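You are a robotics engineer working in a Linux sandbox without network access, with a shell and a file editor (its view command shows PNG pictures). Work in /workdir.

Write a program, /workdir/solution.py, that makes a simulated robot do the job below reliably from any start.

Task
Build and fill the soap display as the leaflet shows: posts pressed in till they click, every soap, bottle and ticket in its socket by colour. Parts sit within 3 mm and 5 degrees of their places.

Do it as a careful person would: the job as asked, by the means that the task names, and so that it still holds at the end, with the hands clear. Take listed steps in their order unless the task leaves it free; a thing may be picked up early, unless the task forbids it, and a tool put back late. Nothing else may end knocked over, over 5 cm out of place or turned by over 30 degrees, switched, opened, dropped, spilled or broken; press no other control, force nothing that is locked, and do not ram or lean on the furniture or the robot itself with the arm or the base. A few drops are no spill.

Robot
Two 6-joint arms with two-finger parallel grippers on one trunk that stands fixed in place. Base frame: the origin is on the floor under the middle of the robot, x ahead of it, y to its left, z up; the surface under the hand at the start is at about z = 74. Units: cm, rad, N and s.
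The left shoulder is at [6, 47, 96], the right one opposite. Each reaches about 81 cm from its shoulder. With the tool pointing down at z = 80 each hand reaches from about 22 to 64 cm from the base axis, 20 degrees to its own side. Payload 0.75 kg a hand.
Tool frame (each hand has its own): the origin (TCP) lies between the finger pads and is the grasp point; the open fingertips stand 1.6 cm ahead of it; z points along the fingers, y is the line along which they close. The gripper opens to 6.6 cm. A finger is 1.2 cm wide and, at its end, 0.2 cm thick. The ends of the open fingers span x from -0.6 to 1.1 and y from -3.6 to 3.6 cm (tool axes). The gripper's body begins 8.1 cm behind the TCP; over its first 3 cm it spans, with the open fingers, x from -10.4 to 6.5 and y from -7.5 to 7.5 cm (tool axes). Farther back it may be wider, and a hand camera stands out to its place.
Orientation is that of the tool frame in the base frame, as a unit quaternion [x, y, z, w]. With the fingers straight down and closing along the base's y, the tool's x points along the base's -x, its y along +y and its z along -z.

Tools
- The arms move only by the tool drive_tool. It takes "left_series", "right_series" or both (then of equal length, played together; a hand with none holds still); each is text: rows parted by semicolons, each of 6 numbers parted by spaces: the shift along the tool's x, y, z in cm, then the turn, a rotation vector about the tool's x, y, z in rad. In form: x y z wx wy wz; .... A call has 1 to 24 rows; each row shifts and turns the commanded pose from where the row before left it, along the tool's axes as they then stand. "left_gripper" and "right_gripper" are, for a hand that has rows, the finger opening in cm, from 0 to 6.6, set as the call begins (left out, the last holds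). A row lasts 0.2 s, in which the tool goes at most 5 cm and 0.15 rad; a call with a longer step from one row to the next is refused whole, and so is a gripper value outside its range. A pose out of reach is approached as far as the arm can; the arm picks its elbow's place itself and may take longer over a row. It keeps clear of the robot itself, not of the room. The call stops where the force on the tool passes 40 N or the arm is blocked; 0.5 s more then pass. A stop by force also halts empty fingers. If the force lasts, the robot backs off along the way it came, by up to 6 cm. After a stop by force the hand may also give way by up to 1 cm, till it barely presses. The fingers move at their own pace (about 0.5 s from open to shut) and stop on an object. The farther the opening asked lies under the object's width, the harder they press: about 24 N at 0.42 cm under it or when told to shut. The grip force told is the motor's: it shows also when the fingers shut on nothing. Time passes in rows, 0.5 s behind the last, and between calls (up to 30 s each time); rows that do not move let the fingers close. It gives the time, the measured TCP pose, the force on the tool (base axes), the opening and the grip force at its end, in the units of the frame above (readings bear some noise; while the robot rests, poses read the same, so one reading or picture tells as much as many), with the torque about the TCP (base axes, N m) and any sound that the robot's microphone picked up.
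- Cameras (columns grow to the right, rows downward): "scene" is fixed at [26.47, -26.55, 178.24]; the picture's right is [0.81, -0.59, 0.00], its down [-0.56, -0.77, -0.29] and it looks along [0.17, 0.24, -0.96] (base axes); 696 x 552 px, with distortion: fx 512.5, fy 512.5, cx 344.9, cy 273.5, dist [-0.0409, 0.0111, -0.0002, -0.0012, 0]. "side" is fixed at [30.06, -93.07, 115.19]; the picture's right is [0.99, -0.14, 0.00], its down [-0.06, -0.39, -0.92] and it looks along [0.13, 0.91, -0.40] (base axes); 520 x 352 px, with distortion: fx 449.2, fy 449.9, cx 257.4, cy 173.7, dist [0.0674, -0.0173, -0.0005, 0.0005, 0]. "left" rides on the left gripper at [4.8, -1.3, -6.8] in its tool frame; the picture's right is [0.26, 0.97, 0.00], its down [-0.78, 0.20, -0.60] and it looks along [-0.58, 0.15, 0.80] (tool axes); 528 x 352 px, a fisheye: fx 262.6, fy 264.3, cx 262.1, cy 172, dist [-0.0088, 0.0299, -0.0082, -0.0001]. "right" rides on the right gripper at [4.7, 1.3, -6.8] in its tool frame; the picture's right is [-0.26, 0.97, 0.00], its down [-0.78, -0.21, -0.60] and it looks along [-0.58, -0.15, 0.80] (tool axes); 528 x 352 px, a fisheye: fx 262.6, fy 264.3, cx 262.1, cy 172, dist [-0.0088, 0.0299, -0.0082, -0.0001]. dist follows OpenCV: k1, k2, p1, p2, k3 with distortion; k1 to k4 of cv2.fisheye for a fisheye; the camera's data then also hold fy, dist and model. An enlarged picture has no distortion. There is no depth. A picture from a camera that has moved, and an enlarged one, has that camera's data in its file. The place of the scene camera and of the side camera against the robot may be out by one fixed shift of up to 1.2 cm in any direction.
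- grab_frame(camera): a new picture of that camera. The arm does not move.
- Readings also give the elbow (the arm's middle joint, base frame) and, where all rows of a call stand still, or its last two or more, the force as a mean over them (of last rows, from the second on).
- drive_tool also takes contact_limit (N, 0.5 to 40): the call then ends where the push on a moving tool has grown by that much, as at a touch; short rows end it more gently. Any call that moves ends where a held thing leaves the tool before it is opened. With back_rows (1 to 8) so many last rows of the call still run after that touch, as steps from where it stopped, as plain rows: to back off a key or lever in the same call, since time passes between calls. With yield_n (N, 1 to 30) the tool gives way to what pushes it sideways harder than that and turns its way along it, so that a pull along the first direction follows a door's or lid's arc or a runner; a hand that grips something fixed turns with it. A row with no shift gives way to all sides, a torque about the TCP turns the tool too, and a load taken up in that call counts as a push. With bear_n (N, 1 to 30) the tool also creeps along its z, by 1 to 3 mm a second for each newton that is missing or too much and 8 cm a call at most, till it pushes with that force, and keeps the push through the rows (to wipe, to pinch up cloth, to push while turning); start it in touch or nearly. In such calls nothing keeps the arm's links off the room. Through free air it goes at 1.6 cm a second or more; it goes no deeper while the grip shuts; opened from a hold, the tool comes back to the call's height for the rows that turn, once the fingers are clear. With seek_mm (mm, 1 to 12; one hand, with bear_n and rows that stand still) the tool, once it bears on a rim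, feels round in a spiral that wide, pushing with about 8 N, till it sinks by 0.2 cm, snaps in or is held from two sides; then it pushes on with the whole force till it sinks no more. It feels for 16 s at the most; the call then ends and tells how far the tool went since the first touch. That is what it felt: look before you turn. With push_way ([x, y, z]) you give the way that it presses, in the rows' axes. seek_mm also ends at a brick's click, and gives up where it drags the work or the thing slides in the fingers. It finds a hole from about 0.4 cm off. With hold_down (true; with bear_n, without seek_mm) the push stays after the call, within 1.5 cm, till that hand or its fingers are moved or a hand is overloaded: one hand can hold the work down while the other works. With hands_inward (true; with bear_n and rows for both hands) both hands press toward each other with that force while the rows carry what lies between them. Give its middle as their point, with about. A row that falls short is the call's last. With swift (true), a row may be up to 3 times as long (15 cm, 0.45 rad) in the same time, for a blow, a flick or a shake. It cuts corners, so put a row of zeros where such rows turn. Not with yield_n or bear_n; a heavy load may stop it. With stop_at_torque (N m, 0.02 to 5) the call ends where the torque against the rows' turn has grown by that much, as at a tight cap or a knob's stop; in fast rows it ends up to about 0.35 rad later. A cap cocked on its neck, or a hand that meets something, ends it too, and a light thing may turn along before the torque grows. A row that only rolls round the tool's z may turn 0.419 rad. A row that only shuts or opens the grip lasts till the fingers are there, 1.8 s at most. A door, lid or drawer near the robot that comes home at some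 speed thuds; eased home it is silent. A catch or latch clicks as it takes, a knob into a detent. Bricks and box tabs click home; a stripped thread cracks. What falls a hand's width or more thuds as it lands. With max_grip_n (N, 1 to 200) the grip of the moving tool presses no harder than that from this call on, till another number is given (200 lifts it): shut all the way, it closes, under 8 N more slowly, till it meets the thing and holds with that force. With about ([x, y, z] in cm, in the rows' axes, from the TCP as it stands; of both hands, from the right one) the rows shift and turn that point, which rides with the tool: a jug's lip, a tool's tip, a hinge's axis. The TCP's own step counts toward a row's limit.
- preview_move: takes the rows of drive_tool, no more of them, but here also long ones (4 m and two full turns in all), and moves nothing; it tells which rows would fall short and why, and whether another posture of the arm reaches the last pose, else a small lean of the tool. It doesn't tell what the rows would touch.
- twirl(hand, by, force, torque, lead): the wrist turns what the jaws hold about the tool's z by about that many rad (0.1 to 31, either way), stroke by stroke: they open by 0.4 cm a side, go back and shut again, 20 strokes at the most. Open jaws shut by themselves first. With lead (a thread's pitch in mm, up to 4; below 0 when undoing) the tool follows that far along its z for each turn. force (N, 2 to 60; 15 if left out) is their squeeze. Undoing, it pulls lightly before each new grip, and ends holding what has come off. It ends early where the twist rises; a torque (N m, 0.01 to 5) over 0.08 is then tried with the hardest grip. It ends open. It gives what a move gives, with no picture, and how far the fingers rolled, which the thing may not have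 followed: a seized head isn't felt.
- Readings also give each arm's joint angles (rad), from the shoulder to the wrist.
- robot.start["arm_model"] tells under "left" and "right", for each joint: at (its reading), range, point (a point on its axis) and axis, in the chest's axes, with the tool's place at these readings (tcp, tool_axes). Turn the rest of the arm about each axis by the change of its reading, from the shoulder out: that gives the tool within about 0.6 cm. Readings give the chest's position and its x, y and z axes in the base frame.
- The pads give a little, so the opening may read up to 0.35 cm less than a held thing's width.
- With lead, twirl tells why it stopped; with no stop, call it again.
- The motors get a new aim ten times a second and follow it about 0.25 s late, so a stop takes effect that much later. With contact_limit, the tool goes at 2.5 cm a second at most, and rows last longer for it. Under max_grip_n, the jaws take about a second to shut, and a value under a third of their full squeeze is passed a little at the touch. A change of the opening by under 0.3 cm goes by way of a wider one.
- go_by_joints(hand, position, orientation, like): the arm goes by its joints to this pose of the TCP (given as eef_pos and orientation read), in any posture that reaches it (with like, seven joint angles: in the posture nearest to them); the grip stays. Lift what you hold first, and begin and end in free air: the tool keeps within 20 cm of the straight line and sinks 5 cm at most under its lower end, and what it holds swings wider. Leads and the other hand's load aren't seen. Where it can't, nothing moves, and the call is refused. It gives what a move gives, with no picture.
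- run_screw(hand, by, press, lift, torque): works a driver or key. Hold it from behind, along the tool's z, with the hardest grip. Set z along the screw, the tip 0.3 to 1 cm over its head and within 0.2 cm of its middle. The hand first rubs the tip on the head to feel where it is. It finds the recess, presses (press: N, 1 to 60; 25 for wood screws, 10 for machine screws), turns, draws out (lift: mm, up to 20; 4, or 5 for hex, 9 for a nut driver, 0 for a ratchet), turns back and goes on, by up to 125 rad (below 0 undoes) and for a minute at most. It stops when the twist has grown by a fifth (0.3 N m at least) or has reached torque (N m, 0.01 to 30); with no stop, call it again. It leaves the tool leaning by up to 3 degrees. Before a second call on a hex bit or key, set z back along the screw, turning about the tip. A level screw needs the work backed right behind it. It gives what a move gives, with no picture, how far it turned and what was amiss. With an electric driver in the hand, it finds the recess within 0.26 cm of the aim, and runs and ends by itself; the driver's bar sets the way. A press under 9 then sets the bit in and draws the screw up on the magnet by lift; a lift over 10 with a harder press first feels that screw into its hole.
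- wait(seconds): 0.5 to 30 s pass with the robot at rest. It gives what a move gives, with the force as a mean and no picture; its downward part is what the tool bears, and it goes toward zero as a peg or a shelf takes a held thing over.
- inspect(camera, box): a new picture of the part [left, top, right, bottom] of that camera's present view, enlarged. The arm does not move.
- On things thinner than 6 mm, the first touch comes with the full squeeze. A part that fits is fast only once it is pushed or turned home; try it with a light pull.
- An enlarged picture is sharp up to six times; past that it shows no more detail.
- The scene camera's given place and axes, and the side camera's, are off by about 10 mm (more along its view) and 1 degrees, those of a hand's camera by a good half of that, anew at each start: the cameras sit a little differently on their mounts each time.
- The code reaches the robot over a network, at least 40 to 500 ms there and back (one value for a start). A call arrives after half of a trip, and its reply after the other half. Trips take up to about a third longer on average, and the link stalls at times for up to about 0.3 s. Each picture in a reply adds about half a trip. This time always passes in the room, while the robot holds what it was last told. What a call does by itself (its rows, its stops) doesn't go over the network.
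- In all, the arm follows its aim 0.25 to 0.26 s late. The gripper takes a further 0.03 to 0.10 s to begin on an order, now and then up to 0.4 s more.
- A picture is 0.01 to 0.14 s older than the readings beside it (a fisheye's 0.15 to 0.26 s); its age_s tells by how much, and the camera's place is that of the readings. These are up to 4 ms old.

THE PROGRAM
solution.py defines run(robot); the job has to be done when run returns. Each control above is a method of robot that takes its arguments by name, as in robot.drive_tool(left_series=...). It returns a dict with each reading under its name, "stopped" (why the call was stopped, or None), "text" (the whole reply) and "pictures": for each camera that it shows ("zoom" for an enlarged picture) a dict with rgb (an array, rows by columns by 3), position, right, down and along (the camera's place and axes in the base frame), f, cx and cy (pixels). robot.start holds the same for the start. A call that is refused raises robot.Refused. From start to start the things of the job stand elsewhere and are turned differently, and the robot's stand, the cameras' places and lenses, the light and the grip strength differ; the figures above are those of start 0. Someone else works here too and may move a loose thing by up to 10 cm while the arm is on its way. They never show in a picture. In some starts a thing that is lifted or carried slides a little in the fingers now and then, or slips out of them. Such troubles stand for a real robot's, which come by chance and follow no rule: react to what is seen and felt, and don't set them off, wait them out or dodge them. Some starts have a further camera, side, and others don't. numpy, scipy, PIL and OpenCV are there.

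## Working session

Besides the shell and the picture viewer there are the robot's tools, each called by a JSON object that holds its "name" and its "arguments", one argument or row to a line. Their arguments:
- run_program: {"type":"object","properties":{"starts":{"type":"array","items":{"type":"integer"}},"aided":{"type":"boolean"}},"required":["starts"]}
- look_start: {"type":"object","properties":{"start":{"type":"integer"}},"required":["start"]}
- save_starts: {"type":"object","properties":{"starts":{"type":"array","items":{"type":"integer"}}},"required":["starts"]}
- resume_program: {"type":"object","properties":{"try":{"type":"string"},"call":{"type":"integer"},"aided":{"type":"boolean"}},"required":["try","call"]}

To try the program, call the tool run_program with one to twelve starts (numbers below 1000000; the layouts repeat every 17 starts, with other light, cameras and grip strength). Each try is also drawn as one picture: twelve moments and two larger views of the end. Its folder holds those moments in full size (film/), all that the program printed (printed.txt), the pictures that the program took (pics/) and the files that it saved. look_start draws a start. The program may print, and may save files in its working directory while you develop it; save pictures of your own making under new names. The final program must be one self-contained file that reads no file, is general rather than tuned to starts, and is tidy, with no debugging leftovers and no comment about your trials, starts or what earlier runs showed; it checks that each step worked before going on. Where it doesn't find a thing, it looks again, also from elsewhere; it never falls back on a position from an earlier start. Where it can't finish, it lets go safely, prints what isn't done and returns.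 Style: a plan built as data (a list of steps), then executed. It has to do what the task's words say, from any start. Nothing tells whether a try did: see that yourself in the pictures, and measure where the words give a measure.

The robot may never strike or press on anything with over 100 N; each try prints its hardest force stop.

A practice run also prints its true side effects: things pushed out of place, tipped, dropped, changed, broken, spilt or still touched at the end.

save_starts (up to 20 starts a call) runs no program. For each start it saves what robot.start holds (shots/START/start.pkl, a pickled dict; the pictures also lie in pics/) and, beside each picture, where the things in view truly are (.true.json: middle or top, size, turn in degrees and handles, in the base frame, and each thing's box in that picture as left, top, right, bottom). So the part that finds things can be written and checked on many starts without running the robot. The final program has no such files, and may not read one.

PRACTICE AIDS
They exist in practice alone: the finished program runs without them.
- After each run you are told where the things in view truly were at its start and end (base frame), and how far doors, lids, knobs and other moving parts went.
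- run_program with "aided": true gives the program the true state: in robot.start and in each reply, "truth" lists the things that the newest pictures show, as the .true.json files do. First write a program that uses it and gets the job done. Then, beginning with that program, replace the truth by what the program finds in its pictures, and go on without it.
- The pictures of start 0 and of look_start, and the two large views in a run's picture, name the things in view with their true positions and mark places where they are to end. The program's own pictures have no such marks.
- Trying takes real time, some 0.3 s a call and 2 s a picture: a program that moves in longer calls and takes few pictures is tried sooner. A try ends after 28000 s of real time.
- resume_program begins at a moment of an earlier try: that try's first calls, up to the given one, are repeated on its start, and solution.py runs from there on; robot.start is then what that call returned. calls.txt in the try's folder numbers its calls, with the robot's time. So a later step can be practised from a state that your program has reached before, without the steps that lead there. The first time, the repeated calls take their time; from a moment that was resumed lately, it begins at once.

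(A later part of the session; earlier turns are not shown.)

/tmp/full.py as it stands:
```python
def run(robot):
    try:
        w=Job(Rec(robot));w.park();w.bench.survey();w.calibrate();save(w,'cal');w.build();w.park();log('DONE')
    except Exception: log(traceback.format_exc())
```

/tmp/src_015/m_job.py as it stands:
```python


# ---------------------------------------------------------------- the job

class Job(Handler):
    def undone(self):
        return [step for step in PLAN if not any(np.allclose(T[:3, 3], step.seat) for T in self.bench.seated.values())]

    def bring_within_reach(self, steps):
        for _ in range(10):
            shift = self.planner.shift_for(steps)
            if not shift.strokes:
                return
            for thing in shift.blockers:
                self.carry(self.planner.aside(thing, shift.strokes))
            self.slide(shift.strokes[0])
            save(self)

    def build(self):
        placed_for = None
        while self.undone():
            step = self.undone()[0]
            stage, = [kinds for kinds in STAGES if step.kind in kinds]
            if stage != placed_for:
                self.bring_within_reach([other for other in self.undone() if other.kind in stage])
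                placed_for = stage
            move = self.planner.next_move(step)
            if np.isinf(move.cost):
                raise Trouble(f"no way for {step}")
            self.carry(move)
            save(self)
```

```bash
cd /workdir && ls src dev && wc -l src/* && cat build.sh && cat dev/full.py
```

```text
dev:
cal0.pkl
cal16.pkl
cal7.pkl
calib1.py
calib2.py
crop
ed.py
exp1.py
exp_head.py
fric.py
full.py
lg
lib.py
lr
lying.py
meas.py
pl.py
plan_test.py
pt
rec.py
replay017.py
sm
st
tr
vb.py
vrun.py
vshow.py

src:
a_geom.py
b_kin.py
c_parts.py
d_vision.py
e_survey.py
f_arm.py
g_plan.py
h_bench.py
i_planner.py
j_work.py
k_watch.py
l_handle.py
m_job.py
   144 src/a_geom.py
   116 src/b_kin.py
   123 src/c_parts.py
   285 src/d_vision.py
   106 src/e_survey.py
   169 src/f_arm.py
   182 src/g_plan.py
   218 src/h_bench.py
   316 src/i_planner.py
   104 src/j_work.py
   196 src/k_watch.py
   192 src/l_handle.py
   110 src/m_job.py
  2261 total
#!/bin/bash
cd /workdir; cat src/*.py dev/rec.py ${1:-/tmp/e.py} > solution.py; python3 -c "import ast;ast.parse(open('solution.py').read())"
def run(robot):
    w=Job(Rec(robot))
    def go(): w.prepare();save(w,'cal');w.build()
    finish(w,go)
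```

```bash
cd /workdir && cat dev/rec.py && ./build.sh dev/full.py && wc solution.py && ls runs | tail -5
```

```text
# ---- development recorder
import pickle, time, builtins, traceback, sys, os
class Rec:
    def __init__(self, robot, n=0):
        global REC
        REC=self
        self._r=robot; self.start=robot.start; self.Refused=robot.Refused; self.truth=None
        self._f=open('calls.pkl','wb'); self.n=n; self.t=0; self._save('start',{},robot.start)
    def _save(self,name,k,r):
        r=dict(r)
        if r.get('pictures'):
            r['pictures']={c:dict(p,rgb=cv2.imencode('.png',p['rgb'],[cv2.IMWRITE_PNG_COMPRESSION,1])[1]) for c,p in r['pictures'].items()}
        pickle.dump((name,k,r),self._f); self._f.flush()
    def __getattr__(self,name):
        fn=getattr(self._r,name)
        def call(**k):
            if time.time()-_t0>CAP: raise TimeoutError('cap')
            r=fn(**k); self.n+=1; self.t=r.get('time',self.t); self._save(name,k,r); self.truth=r.get('truth',self.truth)
            if r.get('stopped'): log('  !!',name,r.get('stopped'))
            for key in r:
                if 'out of reach' in key: log('  !!',r[key])
            return r
        return call
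CAP=3900;_logf=None;REC=None;_t0=time.time()
def log(*a):
    global _logf
    if _logf is None: _logf=open('log.txt','w')
    with np.printoptions(precision=3,suppress=True,linewidth=250):
        builtins.print('[%d %.0f]'%((REC.n,REC.t) if REC else (0,0)),*[round(float(x),3) if isinstance(x,float) else x for x in a],file=_logf,flush=True)
class _P(pickle.Pickler):
    def persistent_id(s,o):
        if isinstance(o,Rec): return ('robot',)
        if isinstance(o,Shape): return ('shape',[k for k,v in SHAPES.items() if v is o][0])
        if isinstance(o,type) and globals().get(o.__name__) is o and o.__module__==Rec.__module__: return ('class',o.__name__)
class _U(pickle.Unpickler):
    def persistent_load(s,i):
        if i==('class','FixedCamera'): return SceneCamera
        return REC if i[0]=='robot' else SHAPES[i[1]] if i[0]=='shape' else globals()[i[1]]
def save(w,name=None):
    if not name: w.bench.top=None
    top=getattr(w.bench,'top',None)
    if top: top.maps={}
    with open('state_%s.pkl'%(name or REC.n),'wb') as f: _P(f).dump((REC.n,w.__dict__))
    log('saved',name or '','real %.0f'%(time.time()-_t0),truth_note(w))
def load(cls,robot,path):
    r=Rec(robot) if robot else None
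    n,d=_U(open(path,'rb')).load();w=cls.__new__(cls);w.__dict__.update(d)
    if r: r.n=n
    w.planner=Planner(w.arms,w.bench)
    for a in w.arms: a.sounds='';a.chain.limits[1,1]=a.nominal.limits[1,1]=1.22173+.07
    if not hasattr(w.arms[0],'lens'):
        f=open(os.path.dirname(path)+'/calls.pkl','rb');C=[pickle.load(f) for _ in range(n)]
        for a in w.arms:
            V=[View(dict(c[2]['pictures'][a.side],rgb=cv2.imdecode(c[2]['pictures'][a.side]['rgb'],1))) for c in C if c[0]=='grab_frame' and c[1]['camera']==a.side]
            a.lens=V[0];a.lens.grey=np.median([v.grey for v in V],axis=0)
    return w
def show(p,level=150):
    i=(p['rgb'] if isinstance(p,dict) else p)[:,:,::-1].astype(float); return np.ascontiguousarray(np.clip(i*level/np.percentile(i,80),0,255).astype(np.uint8))
def draw(fit,view,scale=1):
    im=cv2.resize(show(view.rgb),None,fx=scale,fy=scale,interpolation=cv2.INTER_CUBIC)
    for c in fit.contours:
        if c.view is view:
            for p,b in zip(view.project(apply(c.thing.T,c.points)),c.belief):
                cv2.circle(im,tuple((((p+.5)*scale-.5)*8).astype(int)),6,(0,255,0) if b>.4 else (0,0,255),-1,cv2.LINE_AA,3)
    return im
def snap(fit,views,name):
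    os.makedirs('fit',exist_ok=True)
    for i,v in enumerate(views): cv2.imwrite('fit/%04d_%s_%d.jpg'%(REC.n,name,i),draw(fit,v))
def truth_note(w):
    if not REC.truth: return ''
    B=[t for t in REC.truth if t['name']=='display base']
    if not B or not w.bench.seated: return ''
    B=pose(np.array(B[0]['centre'])+1.1*EZ,about_z(np.radians(B[0]['yaw'])));x,T=list(w.bench.seated.items())[-1]
    c=(x.corners(T).max(0)+x.corners(T).min(0))/2
    t=min(REC.truth,key=lambda t:norm(apply(inv(B),t['centre'])-c))
    e=apply(inv(B),t['centre'])-c
    return 'TRUTH %s %s tilt %s'%(t['name'],e.round(1),t.get('tilt')) if norm(e)<2 else ''
def resume(robot):
    """load the saved state that fits the robot's present readings"""
    import glob,json
    key=json.load(open('/workdir/dev/resume.json'))
    return load(Job,robot,key)
def print(*a): log('PRINT',*a)
def reload(robot,path):
    w=load(Job,robot,path)
    for k in('setbacks','actions','strokes'): w.__dict__.setdefault(k,Counter())
    w.__dict__.setdefault('arranged_for',None);w.bench.__dict__.setdefault('missing',[])
    return w
def finish(w,fn):
    try: fn()
    except Exception: log(traceback.format_exc())
    try:
        w.withdraw();log('DONE; undone:',[(s.paint,s.kind) for s in w.undone()])
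    except Exception: log(traceback.format_exc())
  2361  14367 124433 solution.py
017_start180
017_start184
017_start186
018_start170
018_start171
```

```bash
cd /workdir && cat src/j_work.py src/k_watch.py src/l_handle.py src/m_job.py | head -c 29000
```

```text
# ---------------------------------------------------------------- moving about and looking

class Worker:
    def __init__(self, robot):
        self.robot = robot
        self.arms = [Arm(robot, "left"), Arm(robot, "right")]
        self.bench = Bench(robot)
        self.planner = Planner(self.arms, self.bench)

    def other(self, arm):
        return self.arms[arm is self.arms[0]]

    def router(self, arm, margin):
        return Router(arm, stacked(self.bench.obstacles(but=[arm.held]) + self.other(arm).boxes()), margin)

    def travel(self, arm, q, margin=2.5, opening=None):
        """Go to a posture: straight out into the open, round what is in the way, and straight in."""
        other, start = self.other(arm), self.router(arm, 2.5).gate(arm.q)
        if np.any(start != arm.q):
            arm.move(arm.chain.forward(start), rest=False)
        if opening and abs(min(opening, 6.6) - arm.opening) > 0.1:
            arm.grip(opening)
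        for attempt, least in enumerate(margin * np.array([1, 0.6, 0.6, 0.3])):
            crowded = attempt == 2 or Router(arm, stacked(other.boxes()), 3.0).room(q[None]) < 3.0
            if crowded and not other.held and q is not arm.PARKED:
                self.park(other)
            goal = self.router(arm, margin).gate(q)
            route = self.router(arm, least).route(arm.q, goal)
            if route:
                for stop in route:
                    arm.swing(stop)
                if np.any(goal != q):
                    arm.move(arm.chain.forward(q))
                return
            log("no route", arm, least, arm.q, q)
        raise NoWay(f"the {arm} finds no free way")

    def park(self, *arms):
        for arm in arms or sorted(self.arms, key=lambda one: -one.tool()[2, 3]):
            if not arm.parked():
                self.travel(arm, arm.PARKED)

    def lookouts(self, arm, count):
        """Postures from which the hand's camera sees the parts, chosen to tell most about the arm's errors."""
        random, tries = np.random.default_rng(0), 1500
        marks = [thing.middle() for kind in ("base", "base", "shelf", "post", "rack") for thing in self.bench.all(kind)]
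        turn = about_z(random.uniform(0, 7, tries))
        R = turn @ about_y(math.pi - random.uniform(0, 1.3, tries)) @ about_z(random.uniform(0, 7, tries)) @ arm.mount[:3, :3]
        eyes = np.array(marks)[random.integers(len(marks), size=tries)] - random.uniform(24, 34, (tries, 1)) * R[..., 2]
        T = (pose(eyes, R) @ inv(arm.mount))
        q = arm.chain.postures(T[(R[:, 2, 2] < -0.55) & (T[:, 2, 3] > TABLE + 15) & (T[:, 0, 3] > 27)]).reshape(-1, 6)
        q = q[(arm.chain.strain(q) < 2.5) & (q[:, 0] < 1.3)]
        q = q[Router(arm, stacked(self.bench.obstacles()), 6.0).room(q) > 6.0]
        seen = arm.camera(q, np.zeros(18))
        J = np.stack([gap(seen, arm.camera(q, 0.01 * step)) / SIGHTING / 0.01 for step in np.diag(ARM_ERRORS)], -1)
        known, told, chosen = np.eye(18), J.transpose(0, 2, 1) @ J, []
        for _ in range(count):
            chosen.append(np.argmax(np.linalg.slogdet(known + told)[1]))
            known = known + told[chosen[-1]]
        return sorted(q[chosen], key=lambda posture: posture[3])

    def calibrate(self):
        """Picture the parts from many postures; adjust parts and cameras together; fit each arm's errors."""
        bench, shots = self.bench, {}
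        marks = [thing for thing in bench.things if thing.kind in ("base", "shelf", "support", "header", "soap", "post")]

        def register(view, covariance):
            prior = view.T
            search(view, covariance, contours([view], marks, bench.things))
            return Fit([view], marks, {view: covariance}, bench.things, {view: prior}).support(view)

        def fit_arms():
            for arm_ in self.arms:
                own = [(q_, view.T) for view, (by, q_) in shots.items() if by is arm_ and view in good]
                if len(own) < 4:
                    raise Trouble(f"the camera of the {arm_} does not make out the parts")
                arm_.calibrate(*map(np.array, zip(*own)))

        for arm in self.arms:
            for q in self.lookouts(arm, 9):
                self.travel(arm, q, 5.0)
                arm.grip(6.6)
                view = arm.view()
                shots[view] = arm, arm.q
            self.park(arm)
            arm.lens.grey = np.median([view.grey for view, (by, _) in shots.items() if by is arm], axis=0)
        for shift, turn in ((1.5, 0.05), (0.4, 0.015)):
            good = []
            for view, (arm, q) in shots.items():
                view.T = arm.chain.forward(q) @ arm.mount
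                share, count = register(view, spread(shift, turn))
                if share > 0.5 and count > 80:
                    good.append(view)
            fit_arms()
        before = bench.top.T
        free = {view: spread(1, 0.03) for view in [*good, bench.top]}
        free.update({thing: on_its_level(thing, 0.2, 0.03) for thing in marks})
        fit = Fit([*good, bench.top], marks, free, bench.things, reaches=(5, 3))
        log("bundle", [round(float(fit.support(v)[0]), 2) for v in good], gap(before, bench.top.T))
        fit_arms()
        log("cal", np.round([norm(gap(arm.chain.forward(q) @ arm.mount, view.T)[:3]) for view, (arm, q) in shots.items()], 2))
        bench.scene.whole.T = bench.top.T @ inv(before) @ bench.scene.whole.T


# ---------------------------------------------------------------- watching the work

Sighting = namedtuple("Sighting", "T seat share")  # where a part and its seat are; how much of its contour was found

CAUTION = 0.008  # how much a close look trusts what is expected over a better fit farther off


def sits(sighting, step, slack=1.0):
    """Whether a part was seen in its seat; only the header is not centred by its sockets."""
    off = gap(np.eye(4), inv(sighting.seat) @ sighting.T)
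    along = 0.14 if step.kind == "header" else 0.4
    return bool(np.all(np.abs(off[:5]) < slack * np.array([along, 0.4, 0.33, 0.1, 0.1])))


class Watcher(Worker):
    def look(self, arm, marks, screens, keep_off, liking):
        """Bring a hand's camera to a free place from which it sees some points; `liking` rates its lines of sight."""
        random, tries, target = self.planner.random, 8000, marks.mean(0)
        R = (about_z(random.uniform(0, 7, tries)) @ about_y(math.pi - random.uniform(0.2, 1.55, tries))
             @ about_z(random.uniform(0, 7, tries)))
        T = pose(target - random.uniform(22, 58, (tries, 1)) * R[..., 2], R) @ inv(arm.mount)
        q = arm.chain.postures(T[T[:, 2, 3] > TABLE + 12]).reshape(-1, 6)
        q = np.vstack([arm.q, q[arm.chain.strain(q) < 2.5][:2000]])
        q = q[Router(arm, stacked(self.bench.obstacles() + keep_off), 5.0).room(q) > 5.0][:500]
        tools, way = arm.chain.forward(q), np.linalg.norm((q - arm.q) * Router.SWEEP, axis=1)
        cameras, from_hand = tools @ arm.mount, (marks - tools[:, None, :3, 3]) @ tools[:, :3, :3]
        eyes, sights = cameras[:, :3, 3], unit(target - cameras[:, :3, 3])
        hidden = (blocked(np.repeat(eyes, len(marks), 0), np.tile(marks, (len(q), 1)), screens)
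                  | blocked(arm.mount[:3, 3], from_hand.reshape(-1, 3), finger_boxes(6.6))).reshape(-1, len(marks)).mean(1)
        merit = (liking(sights) - 2 * hidden - np.linalg.norm(target - eyes, axis=1) / 70 - way / 1000 - 0.2 * (way > 0)
                 - 9 * (np.sum(sights * cameras[:, :3, 2], 1) < 0.98))
        for best in np.argsort(-merit)[:3]:
            with contextlib.suppress(NoWay):
                if way[best] > 0:
                    self.travel(arm, q[best], 4.0)
                    log("  look", arm, len(q), "hidden", hidden[best], "dist", norm(target - eyes[best]), sights[best].round(1))
                break
        if arm.opening < 6.3:
            arm.grip(6.6)

    def watch(self, arm, thing, T, postures, afresh=False):
        """Bring an arm's camera to see a part's lower end at T, across the view of the other hand in its first posture."""
        other, random = self.other(arm), self.planner.random
        foot = np.clip(random.normal(0, 1.5, (30, 3)), -1, 1) * thing.shape.blocks[0][1] * (1, 1, 0)
        marks, tool = apply(T, foot) + random.uniform(1.3, 3.5, (30, 1)) * EZ, other.chain.forward(postures[0])
        its_sight, own_sight = (unit(marks.mean(0) - camera[:3, 3]) for camera in (tool @ other.mount, arm.tool() @ arm.mount))

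        def liking(sights):
            stale = afresh * (sights @ own_sight > 0.9)
            return 0.3 * np.abs(sights @ tool[:3, 1]) - (sights @ its_sight) ** 2 - (sights[:, 2] + 0.55) ** 2 - stale

        self.look(arm, marks, self.bench.standing(but=[thing]) + other.boxes(postures[0]),
                  [b for q in (other.q, *postures) for b in other.boxes(q)] + thing.boxes(T), liking)

    def views_of(self, thing, near=None):
        """Pictures of a thing by the hand that is near it, by hands that look at it, and from above if the arms allow."""
        scene, views = self.bench.scene, []
        points = np.vstack([thing.corners(), thing.T[:3, 3] + CORNERS * (5, 5, 2)])
        for arm in sorted(self.arms, key=lambda one: one is not near):
            camera = arm.tool() @ arm.mount
            if arm is near or unit(thing.T[:3, 3] - camera[:3, 3]) @ camera[:3, 2] > 0.9:
                views.append(arm.view(None if arm is near else points))
                views[-1].hidden_by += self.other(arm).boxes()
        screens = [b for arm in self.arms for b in arm.boxes()]
        if np.mean(blocked(scene.whole.T[:3, 3], thing.corners(), screens)) < 0.5:
            for view in filter(None, [scene.close_up(points)]):
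                view.hidden_by = screens
                views.append(view)
        return views

    def examine(self, thing, afresh=False):
        """Pictures of a resting thing by both hands, each from where it sees best."""
        for arm in self.arms:
            self.watch(arm, thing, thing.T, [self.other(arm).q], afresh)
        return self.views_of(thing)

    def likeliest(self, views, thing, guesses):
        """Move a thing to the first of some guesses (pose, covariance) unless a later one fits clearly better."""
        merits, poses = [], []
        for thing.T, covariance in guesses:
            merits.append(self.bench.locate(views, thing, covariance, CAUTION) - 0.06 * bool(merits))
            poses.append(thing.T)
            if len(merits) > 1 and max(merits) > 0.75:
                break
        thing.T = poses[np.argmax(merits)]
        return guesses[np.argmax(merits)]

    def measure(self, views, thing, guesses, step):
        """Locate a part, and the seat that a step has for it, as seen from the first view's camera."""
        bench, eye = self.bench, views[0]
        display = [part for part in bench.display() if part is not thing]
        owners = [part for part in bench.seated if part.kind == step.into]
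        free = {view: spread(0.15, 0.003) for view in views}
        free.update({part: spread([0.07, 0.07, 0.02], 0.04 / part.shape.blocks[0][1].max(), part.T) for part in display})
        free[bench.base] = on_its_level(bench.base, 0.3, 0.02)
        priors, carriers = {body: body.T for body in free}, {thing: eye, **dict.fromkeys(display[1:], bench.base)}
        search(bench.base, free[bench.base], contours(views, display, bench.things))
        bench.follow_base()
        for view in views:
            search(view, free[view], contours([view], display, bench.things), CAUTION)
        moved = eye.T @ inv(priors[eye])
        guess, free[thing] = self.likeliest(views, thing, [(moved @ T, covariance) for T, covariance in guesses])
        priors[thing] = inv(moved) @ guess
        fit = Fit(views, [thing, *display], free, bench.things, priors, carriers)
        snap(fit, views, "m")
        log("  measure", [np.round(fit.support(thing, v), 2) for v in views], "ties", [fit.support(v)[1] - fit.support(thing, v)[1] for v in views],
            gap(priors[bench.base], bench.base.T)[[0, 1, 5]], "sd", np.sqrt(np.diag(fit.doubt(thing)))[:3].round(2))
        seat = bench.base.T @ pose(step.seat)
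        if owners:
            rims = [np.r_[bench.seated[part][:2, 3] if len(owners) > 1 else step.seat[:2], step.seat[2] + step.depth] for part in owners]
            nominal = apply(bench.base.T, rims)
            seen = np.array([apply(part.T @ inv(bench.seated[part]), rim) for part, rim in zip(owners, rims)])
            turn = wrap(heading(seen[-1] - seen[0]) - heading(nominal[-1] - nominal[0]))
            log("  owners", (seen - nominal).round(2).tolist(), [np.round(fit.support(p), 2) for p in owners])
            seat = nudged(seat, np.r_[(seen - nominal).mean(0), 0, 0, turn])
        back = priors[eye] @ inv(eye.T)
        sighting = Sighting(back @ thing.T, back @ seat, fit.support(thing)[0])
        bench.follow_base()
        for view in views:
            view.T = priors[view]
        return sighting

    def check_seated(self, views, thing, step):
        """Whether pictures show a part in its seat."""
        sighting = self.measure(views, thing, [(thing.T, spread(0.15, 0.02, thing.T)), (thing.T, spread(0.7, 0.1, thing.T))], step)
        log("  verify", thing, gap(np.eye(4), inv(sighting.seat) @ sighting.T).round(2), sighting.share)
        return sighting.share > 0.55 and sits(sighting, step, 1.5)

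    def sight(self, arm, thing):
        """Place a resting thing more exactly, by a picture of the hand's camera."""
        before = thing.T
        share = self.bench.locate([arm.view()], thing, on_its_level(thing, 0.4, 0.08))
        log("  sight", thing, share, gap(before, thing.T)[[0, 1, 5]])
        if share < 0.4:
            thing.T = before
            raise Trouble(f"the {thing} is no longer where it was")

    def take_stock(self, suspects=()):
        """With the arms out of the way, check where everything is, and find again what has moved."""
        bench = self.bench
        self.park()
        top = bench.scene.overview()
        bench.find_display(top)
        for thing in bench.loose():
            before = thing.T
            share = 0 if thing in suspects else bench.locate([top], thing, on_its_level(thing, 0.3, 0.05))
            if share < 0.55:
                log("  stock: lost", thing, share)
                thing.T = before
                bench.lose(thing)
        for thing, step in bench.done():
            if thing.kind == "post" or any(other.into == thing.kind == "support" for _, other in bench.done()):
                continue  # locked in, or borne out by the shelf
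            share = bench.locate([top], thing, spread(0.1, 0.01, thing.T), CAUTION)
            bench.follow_base()
            log("  stock: seated", thing, share)
            if (share < 0.82 or thing in suspects) and not any(
                    self.check_seated(self.examine(thing, afresh), thing, step) for afresh in (False, True)):
                bench.lose(thing)
        for thing in list(bench.missing):
            if not any(self.find(thing, view) for view in itertools.chain([top], self.other_overviews(thing))):
                print(f"The {thing} is nowhere to be seen.")

    def other_overviews(self, thing):
        """The table as the hands see it: first round a thing's last known place, then on either side."""
        for place in (thing.middle(), (42, 25), (42, -25)):
            for arm in self.arms:
                other, marks = self.other(arm), (*place[:2], TABLE + 3) + CORNERS * (6, 6, 0)
                self.park(other)
                self.look(arm, marks, self.bench.standing(), other.boxes(), lambda sights: -2 * sights[:, 2])
                yield Overview([arm.view()])

    def find(self, thing, top):
        """Seek a missing part in an overview, and settle how it lies by closer looks."""
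        bench, last = self.bench, thing.T
        for guesses in bench.guesses(top, thing):
            thing.T = guesses[0]
            bench.things.append(thing)
            try:
                views, fits = self.examine(thing), []
                for thing.T in guesses:
                    for tilt in (0.01, 0.15):
                        share = bench.locate(views, thing, spread([0.5, 0.5, 3 * tilt], [tilt, tilt, 0.1], pose(thing.middle()), thing.T[:3, 3]))
                        fits.append((share - 0.4 * tilt - 0.01 * norm(gap(last, thing.T)[3:]), thing.T))
            finally:
                bench.things.remove(thing)
            merit, thing.T = max(fits, key=lambda fit: fit[0])
            log("  find", thing, np.round([f[0] for f in fits], 2), thing.middle().round(1), thing.T[:3, 2].round(2))
            if merit > 0.55 and all(norm(thing.middle() - other.middle()) > 1 for other in bench.all(thing.kind)):
                bench.missing.remove(thing)
                bench.things.append(thing)
                return True
        thing.T = last
        return False


# ---------------------------------------------------------------- taking, seating and sliding

# how a part may have moved in the fingers: by how much it sank, and the spread of its shift and of its turn
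SLIPS = ((0, 0.15, 0.03), (0.7, 0.8, 0.12), (1.6, 0.8, 0.3), (3.2, 0.8, 0.12))


def pinched(in_hand, hold):
    """A part's pose in the hand, centred between the fingers and flat against them as in a hold."""
    slip = gap(np.eye(4), pose(-PAD) @ in_hand @ hold @ pose(PAD)) * (1, 0, 1, 0, 1, 0)
    return nudged(pose(PAD), slip) @ pose(-PAD) @ inv(hold)


class Handler(Watcher):
    def reach_for(self, arm, thing, hold, q, width):
        """Bring the fingers round a thing and shut them."""
        self.travel(arm, arm.chain.nearest(stand_off(thing.T @ hold), q), opening=width + SPREAD_TO_TAKE)
        self.sight(arm, thing)
        flat = np.ptp(thing.corners()[:, 2]) < 0.8  # then the fingertips have to touch down beside it
        T = shifted(thing.T @ hold, -0.15 * flat * EZ)
        try:
            arm.glide(line(arm.tool(), stand_off(T, 0), 1.0) + [stand_off(T, 0)] + line(stand_off(T, 0), T, 0.6))
            arm.settle(T, 0.25)
            if norm(gap(arm.tool(), T)[:3]) > 0.45:
                raise Trouble(f"the fingers do not get round the {thing}")
            arm.grip(0)
            log("  shut", gap(arm.tool(), T)[:3].round(2), arm.opening, width)
            if not max(width - 0.55, 0.1) < arm.opening < width + 0.3:
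                raise Trouble(f"the fingers did not close on the {thing} as they should")
        except Trouble:
            self.let_go(arm, thing)
            raise

    def let_go(self, arm, thing):
        """Open the fingers as far as the neighbours allow, and back off."""
        T, obstacles, width = arm.tool(), stacked(self.bench.standing(but=[thing, self.bench.base])), arm.opening + 0.2
        for spread_ in (1.5, 1.1, 0.8, SPREAD_TO_LEAVE):
            local, halves = stacked(finger_boxes(width + spread_))
            if clearance(T @ local, halves, obstacles) > 0.25:
                break
        arm.held = None
        arm.grip(width + spread_)
        arm.glide(line(T, stand_off(T, 0), 0.6) + line(stand_off(T, 0), stand_off(T), 1.0), rest=False)

    def gauge(self, move):
        """Find how the part lies in the hand, and where it is to go."""
        arm, thing = move.arm, move.thing
        views, was = self.views_of(thing, arm), arm.in_hand
        thing.T, pad = arm.tool() @ pinched(was, move.put.hold), arm.tool() @ pose(PAD)
        guesses = [(shifted(thing.T, -drop * EZ), spread([shift, 0.05, shift], [0.015, turn, 0.015], pad, thing.T[:3, 3]))
                   for drop, shift, turn in SLIPS if drop < max(thing.corners()[:, 2].max() - pad[2, 3], 1)]
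        if move.step:
            sighting = self.measure(views, thing, guesses, move.step)
        else:
            share = self.bench.locate(views, thing, self.likeliest(views, thing, guesses)[1])
            sighting = Sighting(thing.T, move.goal, share)
        if sighting.share > 0.3:
            arm.in_hand = inv(arm.tool()) @ sighting.T
        thing.T = arm.tool() @ arm.in_hand
        log("  gauge", sighting.share, "pad", apply(inv(arm.in_hand), PAD).round(2), "turn", gap(was, arm.in_hand)[3:].round(2),
            "off", gap(np.eye(4), inv(sighting.seat) @ thing.T).round(2), arm.opening)
        return sighting

    def hover(self, arm, T, bias):
        """Lower the part to a pose till the readings put it well in line; give the bias that its commands need."""
        for again in range(5):
            arm.glide([nudged(shifted(T, height * EZ), bias) @ inv(arm.in_hand) for height in (0.7, 0.7, 0.35, 0)], rest=False)
            off = gap(T, arm.held.T)
            log("   hover", off.round(2), arm.force.round(0))
            if norm(off[:2]) + abs(off[5]) * arm.held.shape.blocks[0][1][0] < 0.1 + 0.02 * again:
                break
            bias = np.clip(bias - 0.7 * off, -0.4, 0.4)
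        return bias

    def sink(self, arm, seat, rim, bias):
        """Lower the part by short steps till it rests, pushing harder once it is below the rim; give its height."""
        push, off, trace, kind = 0, gap(seat, arm.held.T), [], arm.held.kind
        for _ in range(int(off[2] / 0.2) + 12):
            aim, before = np.r_[0.5 * off[:2], off[2] - 0.45, 0, 0, 0], off[2]
            if kind == "header":  # nothing guides it along its length
                aim[:3] -= seat[:3, 0] * (seat[:3, 0] @ off[:3])
            arm.glide([nudged(seat, aim + bias) @ inv(arm.in_hand)], rest=False, push=push)
            off = gap(seat, arm.held.T)
            trace.append("%.2f %.2f %.2f %.0f|" % (*off[:3], arm.force[2]))
            inside = off[2] < rim - 0.25
            limit = 16 if inside and rim > 1 and kind == "post" else 0 if off[2] < 0.25 else 8 if inside else 4
            push += 4 * (before - off[2] < 0.12)
            if push > limit or off[2] < -1.2 or "snap" in arm.sounds:
                break
        log("   sink", *trace, arm.sounds)
        arm.glide([arm.tool()], rest=False)
        return off[2]

    def place(self, move):
        """Carry the held part over its goal and lower it, trying round about till it is felt and seen to be home."""
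        arm, thing, step = move.arm, move.thing, move.step
        depth, bias, misses = step.depth if step else HOLDER_DEPTHS.get(thing.kind, 0), np.zeros(6), 0
        arm.move(shifted(arm.tool(), LIFT * EZ), 1.0, rest=False)
        self.travel(arm, arm.chain.nearest(shifted(move.goal, (depth + 2.4) * EZ) @ inv(arm.in_hand), move.put.q))
        for attempt in range(20 if depth else 4):
            if step and attempt % 4 == 0:
                self.bring_observer(move, afresh=attempt > 0)
            seat = self.gauge(move).seat
            local, halves = stacked(hand_boxes(arm.opening))
            if step and clearance(seat @ inv(arm.in_hand) @ local, halves, stacked(self.bench.obstacles(but=[thing]))) < -0.4:
                raise Trouble(f"the {thing} has shifted too far in the fingers")
            astray = 0.08 * math.sqrt(misses) * (attempt % 4 > 0 and misses > 1)
            aim = shifted(seat, astray * about_z(2.4 * attempt)[:, 0])
            bias = self.hover(arm, shifted(aim, (depth + 0.3) * EZ), bias) if depth else bias
            height = self.sink(arm, aim, depth + 0.07 * min(misses, 3), bias)
            if "snap" in arm.sounds or height < 0.6 and not step:
                return
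            misses += 1
            if height < 0.4 and thing.kind != "post":
                sighting, misses = self.gauge(move), 0
                if sighting.share > 0.3 and sits(sighting, step):
                    return
            arm.move(shifted(arm.tool(), max(depth + 1.4 - height, 1.0) * EZ), 1.0, rest=False)
        raise Trouble(f"the {thing} does not go home")

    def put_back(self, move):
        """Return the held part to where it was taken; failing that, lower it till it rests where it is."""
        arm = move.arm
        try:
            self.place(move)
        except Trouble:
            if arm.held:
                self.sink(arm, move.thing.resting(move.thing.T[:3, :3], move.thing.middle()), 0, np.zeros(6))

    def bring_observer(self, move, *postures, afresh=False):
        arm, T = move.arm, move.goal @ move.put.hold
        at_work = [arm.chain.nearest(tool, move.put.q) for tool in (shifted(T, 2.5 * EZ), T, stand_off(T), shifted(T, 7 * EZ))]
        self.watch(self.other(arm), move.thing, move.goal, at_work + list(postures), afresh)

    def carry(self, move):
        arm, thing, step = move.arm, move.thing, move.step
        log("=== carry", thing, step and step.seat, arm, move.cost, "pad", apply(move.put.hold, PAD).round(1), "dir", move.put.hold[:3, 2].round(1))
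        if step:
            self.bring_observer(move, move.take.q)
        self.reach_for(arm, thing, move.take.hold, move.take.q, move.width)
        back = move._replace(goal=thing.T @ move.take.hold @ inv(move.put.hold), put=move.take, step=None)
        arm.held, arm.in_hand = thing, pinched(inv(arm.tool()) @ back.goal, move.put.hold)
        try:
            self.place(move)
        except Trouble as trouble:
            log("  while placing:", trouble)
            if "snap" not in arm.sounds:
                if arm.held:
                    self.put_back(back)
                raise
        finally:
            self.let_go(arm, thing)
        if step:
            self.bench.seated[thing] = pose(step.seat)
            self.bench.follow_base()
            if not self.check_seated(self.views_of(thing, arm), thing, step):
                raise Trouble(f"the {thing} does not seem to sit right")
        else:
            thing.T = thing.resting(squared_up(thing.T[:3, :3]), thing.middle(), thing.corners(move.goal)[:, 2].min())
            self.sight(arm, thing)

    def slide(self, stroke):
        """Grip a wall of the base and draw it along a path, leading by as much as the soft arm falls behind."""
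        arm, base, grip = stroke.arm, self.bench.base, stroke.grip
        log("=== slide", arm, apply(grip.T, PAD).round(1), gap(stroke.path[0], stroke.path[-1])[[0, 1, 5]])
        self.park(self.other(arm))
        self.reach_for(arm, base, grip.T, stroke.q, grip.width)
        hold, lead = inv(base.T) @ arm.tool(), np.zeros(3)
        tools = base.T @ inv(stroke.path[0]) @ stroke.path @ hold
        marks = [*range(0, len(tools) - 1, 3), len(tools) - 1, len(tools) - 1]
        try:
            for a, b in zip(marks, marks[1:]):
                arm.glide([shifted(T, lead) for T in line(tools[a], tools[b], 0.9)], rest=False)
                behind = gap(arm.tool() @ pose(PAD), tools[b] @ pose(PAD))
                log("   behind", behind.round(2), arm.force.round(0), arm.opening)
                lead += 0.7 * behind[:3]
                if norm(lead) > 5 or arm.opening < grip.width - 0.8:
                    break
            arm.glide([arm.tool()])
        finally:
            R = about_z(heading((arm.tool() @ inv(hold))[:3, 0]))
            base.T = pose(np.r_[(apply(arm.tool(), PAD) - R @ apply(hold, PAD))[:2], base.T[2, 3]], R)
            self.bench.follow_base()
            self.let_go(arm, base)
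        views, felt = [arm.view(), self.bench.scene.close_up(base.corners())], base.T
        views[1].hidden_by = arm.boxes()
        self.bench.locate_display(views[1:], 1.0, 0.12)
        share = self.bench.locate_display(views, 0.2, 0.025)
        log("  slid: to plan", gap(stroke.path[-1], base.T)[[0, 1, 5]], "to felt", gap(felt, base.T)[[0, 1, 5]], share)
        if share < 0.45:
            raise Trouble("the base is not where the hand left it")


# ---------------------------------------------------------------- the job

MOST_SETBACKS, MOST_ACTIONS, MOST_STROKES = 6, 40, 12  # for each step


class Job(Handler):
    def __init__(self, robot):
        super().__init__(robot)
        self.setbacks, self.actions, self.strokes = Counter(), Counter(), Counter()
        self.arranged_for = None

    def prepare(self):
        for last in (False, False, True):
            try:
                self.park()
                self.bench.survey()
                return self.calibrate()
            except Trouble as trouble:
                if last:
                    raise
                print(f"Looking again, as {trouble}.")

    def undone(self):
        done = [step for _, step in self.bench.done()]
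        return [step for step in PLAN if step not in done]

    def agenda(self):
        """The steps left, without those that lack their part or their socket or have failed too often."""
        undone, agenda = self.undone(), []
        for step in undone:
            spare = len(self.planner.parts_for(step)) - sum(other[:2] == step[:2] for other in agenda)
            if spare > 0 and self.setbacks[step] < MOST_SETBACKS and self.actions[step] < MOST_ACTIONS and \
                    all(other in agenda for other in undone if other.kind == step.into):
                agenda.append(step)
        kinds = [step.kind for
```

```bash
cd /workdir && sed -n 30,200p src/m_job.py; cat src/f_arm.py
```

```text
        """The steps left, without those that lack their part or their socket or have failed too often."""
        undone, agenda = self.undone(), []
        for step in undone:
            spare = len(self.planner.parts_for(step)) - sum(other[:2] == step[:2] for other in agenda)
            if spare > 0 and self.setbacks[step] < MOST_SETBACKS and self.actions[step] < MOST_ACTIONS and \
                    all(other in agenda for other in undone if other.kind == step.into):
                agenda.append(step)
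        kinds = [step.kind for step in PLAN]
        return sorted(agenda, key=lambda step: (kinds.index(step.kind), self.setbacks[step] // 2))

    def next_actions(self, agenda):
        """What to do next toward the first step: its next transfer, or whatever leads up to the base's next stroke."""
        step = agenda[0]
        stage, = [kinds for kinds in STAGES if step.kind in kinds]
        move = self.planner.next_move(step)
        if (stage != self.arranged_for or np.isinf(move.cost)) and self.strokes[step] < MOST_STROKES:
            actions = self.planner.arrangement([other for other in agenda if other.kind in stage])
            strokes = [i for i, action in enumerate(actions) if isinstance(action, Stroke)]
            self.strokes[step] += bool(strokes)
            self.arranged_for = None if strokes else stage
            if actions:
                return actions[:strokes[0] + 1] if strokes else actions
        if np.isinf(move.cost):
            raise Trouble(f"there is no way to bring the {move.thing} to its seat")
        return [move]

    def advance(self, agenda):
        """Work toward the first step of the agenda; after any trouble, take stock."""
        step, action = agenda[0], None
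        try:
            for action in self.next_actions(agenda):
                self.actions[step] += 1
                for arm in self.arms:
                    arm.sounds = ""
                (self.slide if isinstance(action, Stroke) else self.carry)(action)
                if any("thud" in arm.sounds for arm in self.arms):
                    raise Trouble("something was heard to fall")
        except Trouble as trouble:
            print(f"Taking stock, as {trouble}.")
            self.setbacks[step] += 1
            suspects = [action.thing] if isinstance(action, Transfer) else []
            if suspects:
                self.planner.shun(action.thing.kind, action.put.hold)
            elif action:
                self.planner.shun("base", action.grip.T)
            save(self, "trouble%d" % REC.n)
            self.recover(suspects)
        save(self)

    def recover(self, suspects=()):
        for last in (False, False, True):
            try:
                return self.take_stock(suspects)
            except Trouble as trouble:
                if last:
                    raise
                print(f"Backing off, as {trouble}.")
                self.raise_hands()

    def raise_hands(self):
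        for arm in self.arms:
            with contextlib.suppress(Trouble):
                if arm.tool()[2, 3] < TABLE + 30 and not arm.parked():
                    arm.move(shifted(stand_off(arm.tool()), 2 * EZ))

    def build(self):
        """Carry out the plan, then check the whole display and mend what is amiss."""
        if self.bench.missing:
            self.recover()
        for _ in range(4):
            if not self.agenda():
                break
            while self.agenda():
                self.advance(self.agenda())
            self.recover(self.bench.all("header"))

    def withdraw(self):
        for _ in range(3):
            with contextlib.suppress(Trouble):
                return self.park()
            self.raise_hands()


# ---------------------------------------------------------------- one arm

class Trouble(Exception):
    """A step did not go as it should."""


class NoWay(Trouble):
    """An arm cannot get to where it should."""


def line(A, B, pace):
    """Poses from A (left out) to B, `pace` cm apart at most."""
    step = gap(A, B)
    count = max(1, math.ceil(max(norm(step[:3]) / pace, norm(step[3:]) / min(0.1, 0.06 * pace))))
    return [nudged(A, step * (i + 1) / count) for i in range(count)]


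class Arm:
    """Moves one arm by true tool poses, allowing for its calibration, its sag and its joints' friction."""

    SAG = np.array([0, 2.4, 1.9, 16, 8, 35]) / 1000  # rad for each N m of weight
    GIVE = np.array([5, 3.6, 2.6, 15, 9, 35]) / 1000  # rad for each N m that a joint exerts
    STICK = np.array([3.5, 0, 4.5, 2.5, 2.5, 3.5]) / 1000  # rad by which a moving joint trails
    STICK_BY_LOAD = np.array([0, 1.4, 0, 0, 0, 0]) / 1000
    PARKED = np.array([-0.9, 0, 1.5, 0, 1.5, 0])

    def __init__(self, robot, side):
        self.robot, self.side = robot, side
        start = robot.start
        chest = pose(start["chest position"], np.transpose(start["chest axes"]))
        self.chain = self.nominal = Chain(start["arm_model"][side], chest)
        self.sounds = ""
        self.read(start)
        self.aim = self.nominal.forward(self.q)
        self.lens = View(start["pictures"][side])
        self.mount = self.nominal_mount = inv(self.aim) @ self.lens.T
        self.held = self.in_hand = None

    def __repr__(self):
        return f"{self.side} arm"

    def read(self, reply):
        """Take in a reply; the joint angles are sharpened by the finer reading of the tool's pose."""
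        values = {key[len(self.side) + 1:]: value for key, value in reply.items() if key.startswith(self.side)}
        T = pose(values["eef_pos"], Rotation.from_quat(values["orientation"]).as_matrix())
        q = np.array(values["joint angles"], float)[JOINTS]
        weights = np.repeat([0.07, 0.7], 3)
        J = self.nominal.jacobian(q) * weights[:, None]
        self.q = q + np.linalg.solve(J.T @ J + np.eye(6), J.T @ (weights * gap(self.nominal.forward(q), T)))
        self.opening, self.force = values["gripper_width"], np.array(values["ft_force"], float)
        self.sounds += reply.get("heard") or ""

    def heard(self, reply):
        """Take in the reply to a move, and object if the move was cut short or the load is gone."""
        self.read(reply)
        thing, short = self.held, any("out of reach" in key for key in reply)
        if reply.get("stopped") or short:
            self.aim = self.nominal.forward(self.q if reply.get("stopped") else self.lead(self.q, 0))
        if thing:
            thing.T = self.tool() @ self.in_hand
            if self.opening < 0.25:
                self.held = None
                raise Trouble(f"the {thing} has slipped out of the fingers")
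        if reply.get("stopped"):
            raise Trouble(f"the {self} was stopped ({reply['stopped']})")
        if short:
            raise Trouble(f"the {self} fell short")

    def tool(self):
        return self.chain.forward(self.q)

    def parked(self):
        return np.abs(self.q - self.PARKED).max() < 0.1

    def boxes(self, q=None):
        upper, fore, tool = self.chain.frames(self.q if q is None else q)
        parts = [(upper, UPPER_ARM_BOX), (fore, FOREARM_BOX)] + [(tool, b) for b in hand_boxes(self.opening)]
        return [(frame @ T, half) for frame, (T, half) in parts]

    def body_room(self, q, cap=1.0):
        """How much nearer to its body the robot, which goes by its readings, would let the hand come."""
        local, halves = stacked(finger_hulls(5.0) + PALM_BOXES + [CAMERA_BOX])
        return clearance(self.nominal.forward(q)[..., None, :, :] @ local, halves, stacked([BEAM_BOX, *PEDESTAL_BOXES]), cap + 1) - 1

    def camera(self, q, errors):
        return self.nominal.with_errors(errors).forward(q) @ self.nominal_mount @ nudged(np.eye(4), errors[12:])

    def calibrate(self, postures, cameras):
        """Find the errors of joints, mounting and camera from the camera poses seen in some postures."""
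        def misfit(errors):
            return np.r_[(gap(self.camera(postures, errors), cameras) / SIGHTING).ravel(), errors / ARM_ERRORS]
        errors = least_squares(misfit, np.zeros(18), x_scale=ARM_ERRORS, loss="soft_l1").x
        errors = least_squares(misfit, errors, x_scale=ARM_ERRORS, loss="cauchy", f_scale=4).x
        self.chain, self.mount = self.nominal.with_errors(errors), self.nominal_mount @ nudged(np.eye(4), errors[12:])

    def view(self, points=None):
        """A picture by the hand's camera, enlarged round some points if these are given."""
        if points is None:
            picture = self.robot.grab_frame(camera=self.side)["pictures"][self.side]
        else:
            self.lens.T = self.tool() @ self.mount
            picture = self.robot.inspect(camera=self.side, box=self.lens.frame_round(points, self.lens.size.min()))["pictures"]["zoom"]
        view = View(picture, self.lens.grey)
        self.q = self.q + np.linalg.lstsq(self.nominal.jacobian(self.q), gap(
            self.nominal.forward(self.q), view.T @ inv(self.nominal_mount)), rcond=1e-3)[0]
        view.T = self.tool() @ self.mount
        view.hidden_by = [(self.tool() @ T, half) for T, half in finger_boxes(self.opening)]
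        return view

    def lead(self, q, way):
        """The command under which the joints, moving along `way`, come to rest at q."""
        weight = self.nominal.weight(q)
        return q - self.SAG * weight + (self.STICK + self.STICK_BY_LOAD * np.abs(weight)) * np.tanh(way / 0.002)

    def swing(self, q):
        """Go straight through joint space."""
        command = self.lead(q, q - self.q)
        aim = self.nominal.forward(command)
        try:
            self.heard(self.robot.go_by_joints(
                hand=self.side, position=aim[:3, 3].tolist(), like=np.insert(command, 2, 0).tolist(),
                orientation=Rotation.from_matrix(aim[:3, :3]).as_quat().tolist()))
            self.aim = aim
        except self.robot.Refused as why:
            log("refused swing", self.q, q, why)
            steps = np.linspace(self.lead(self.q, q - self.q), command, 2 + int(np.abs(q - self.q).max() / 0.07))
            self.drive(self.nominal.forward(steps[1:]))
        if np.abs(self.q - q).max() > 0.3:
            raise Trouble(f"the {self} did not get to its posture")

    def drive(self, aims, opening=None, **options):
        """Send commanded poses as rows."""
        if opening is not None:
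            options[f"{self.side}_gripper"] = float(np.clip(opening, 0, 6.6))
        rows = []
        for aim in aims:
            for part in line(self.aim, aim, 4.8):
                rows.append(" ".join(f"{v:.6f}" for v in gap(np.eye(4), inv(self.aim) @ part)))
                self.aim = part
        for first in range(0, len(rows), 24):
            self.heard(self.robot.drive_tool(**{f"{self.side}_series": ";".join(rows[first:first + 24])}, **options))

    def glide(self, poses, rest=True, push=0, **options):
        """Pass through tool poses, one each row, pressing down with `push` N; at rest the command eases off."""
        q, commands = self.q, []
        for T in poses:
            q, before = self.chain.nearest(T, q), q
            commands.append(self.lead(q, q - before) - push / 100 * self.GIVE * self.chain.jacobian(q)[2])
        if rest:
            commands += [commands[-1], self.lead(q, 0)]
        self.drive(self.nominal.forward(np.array(commands)), **options)

    def move(self, T, pace=2.0, **options):
        self.glide(line(self.tool(), T, pace), **options)

    def settle(self, T, within, tries=3):
        for _ in range(tries):
            if norm(gap(self.tool(), T)[:3]) < within:
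                return
            self.move(T)

    def grip(self, opening, **options):
        self.drive([self.aim] * 2, opening, **options)


ARM_ERRORS = np.array([0.02] * 3 + [0.07] * 3 + [1.8] * 3 + [0.02] * 3 + [0.8] * 3 + [0.012] * 3)
SIGHTING = np.repeat([0.06, 0.002], 3)
```

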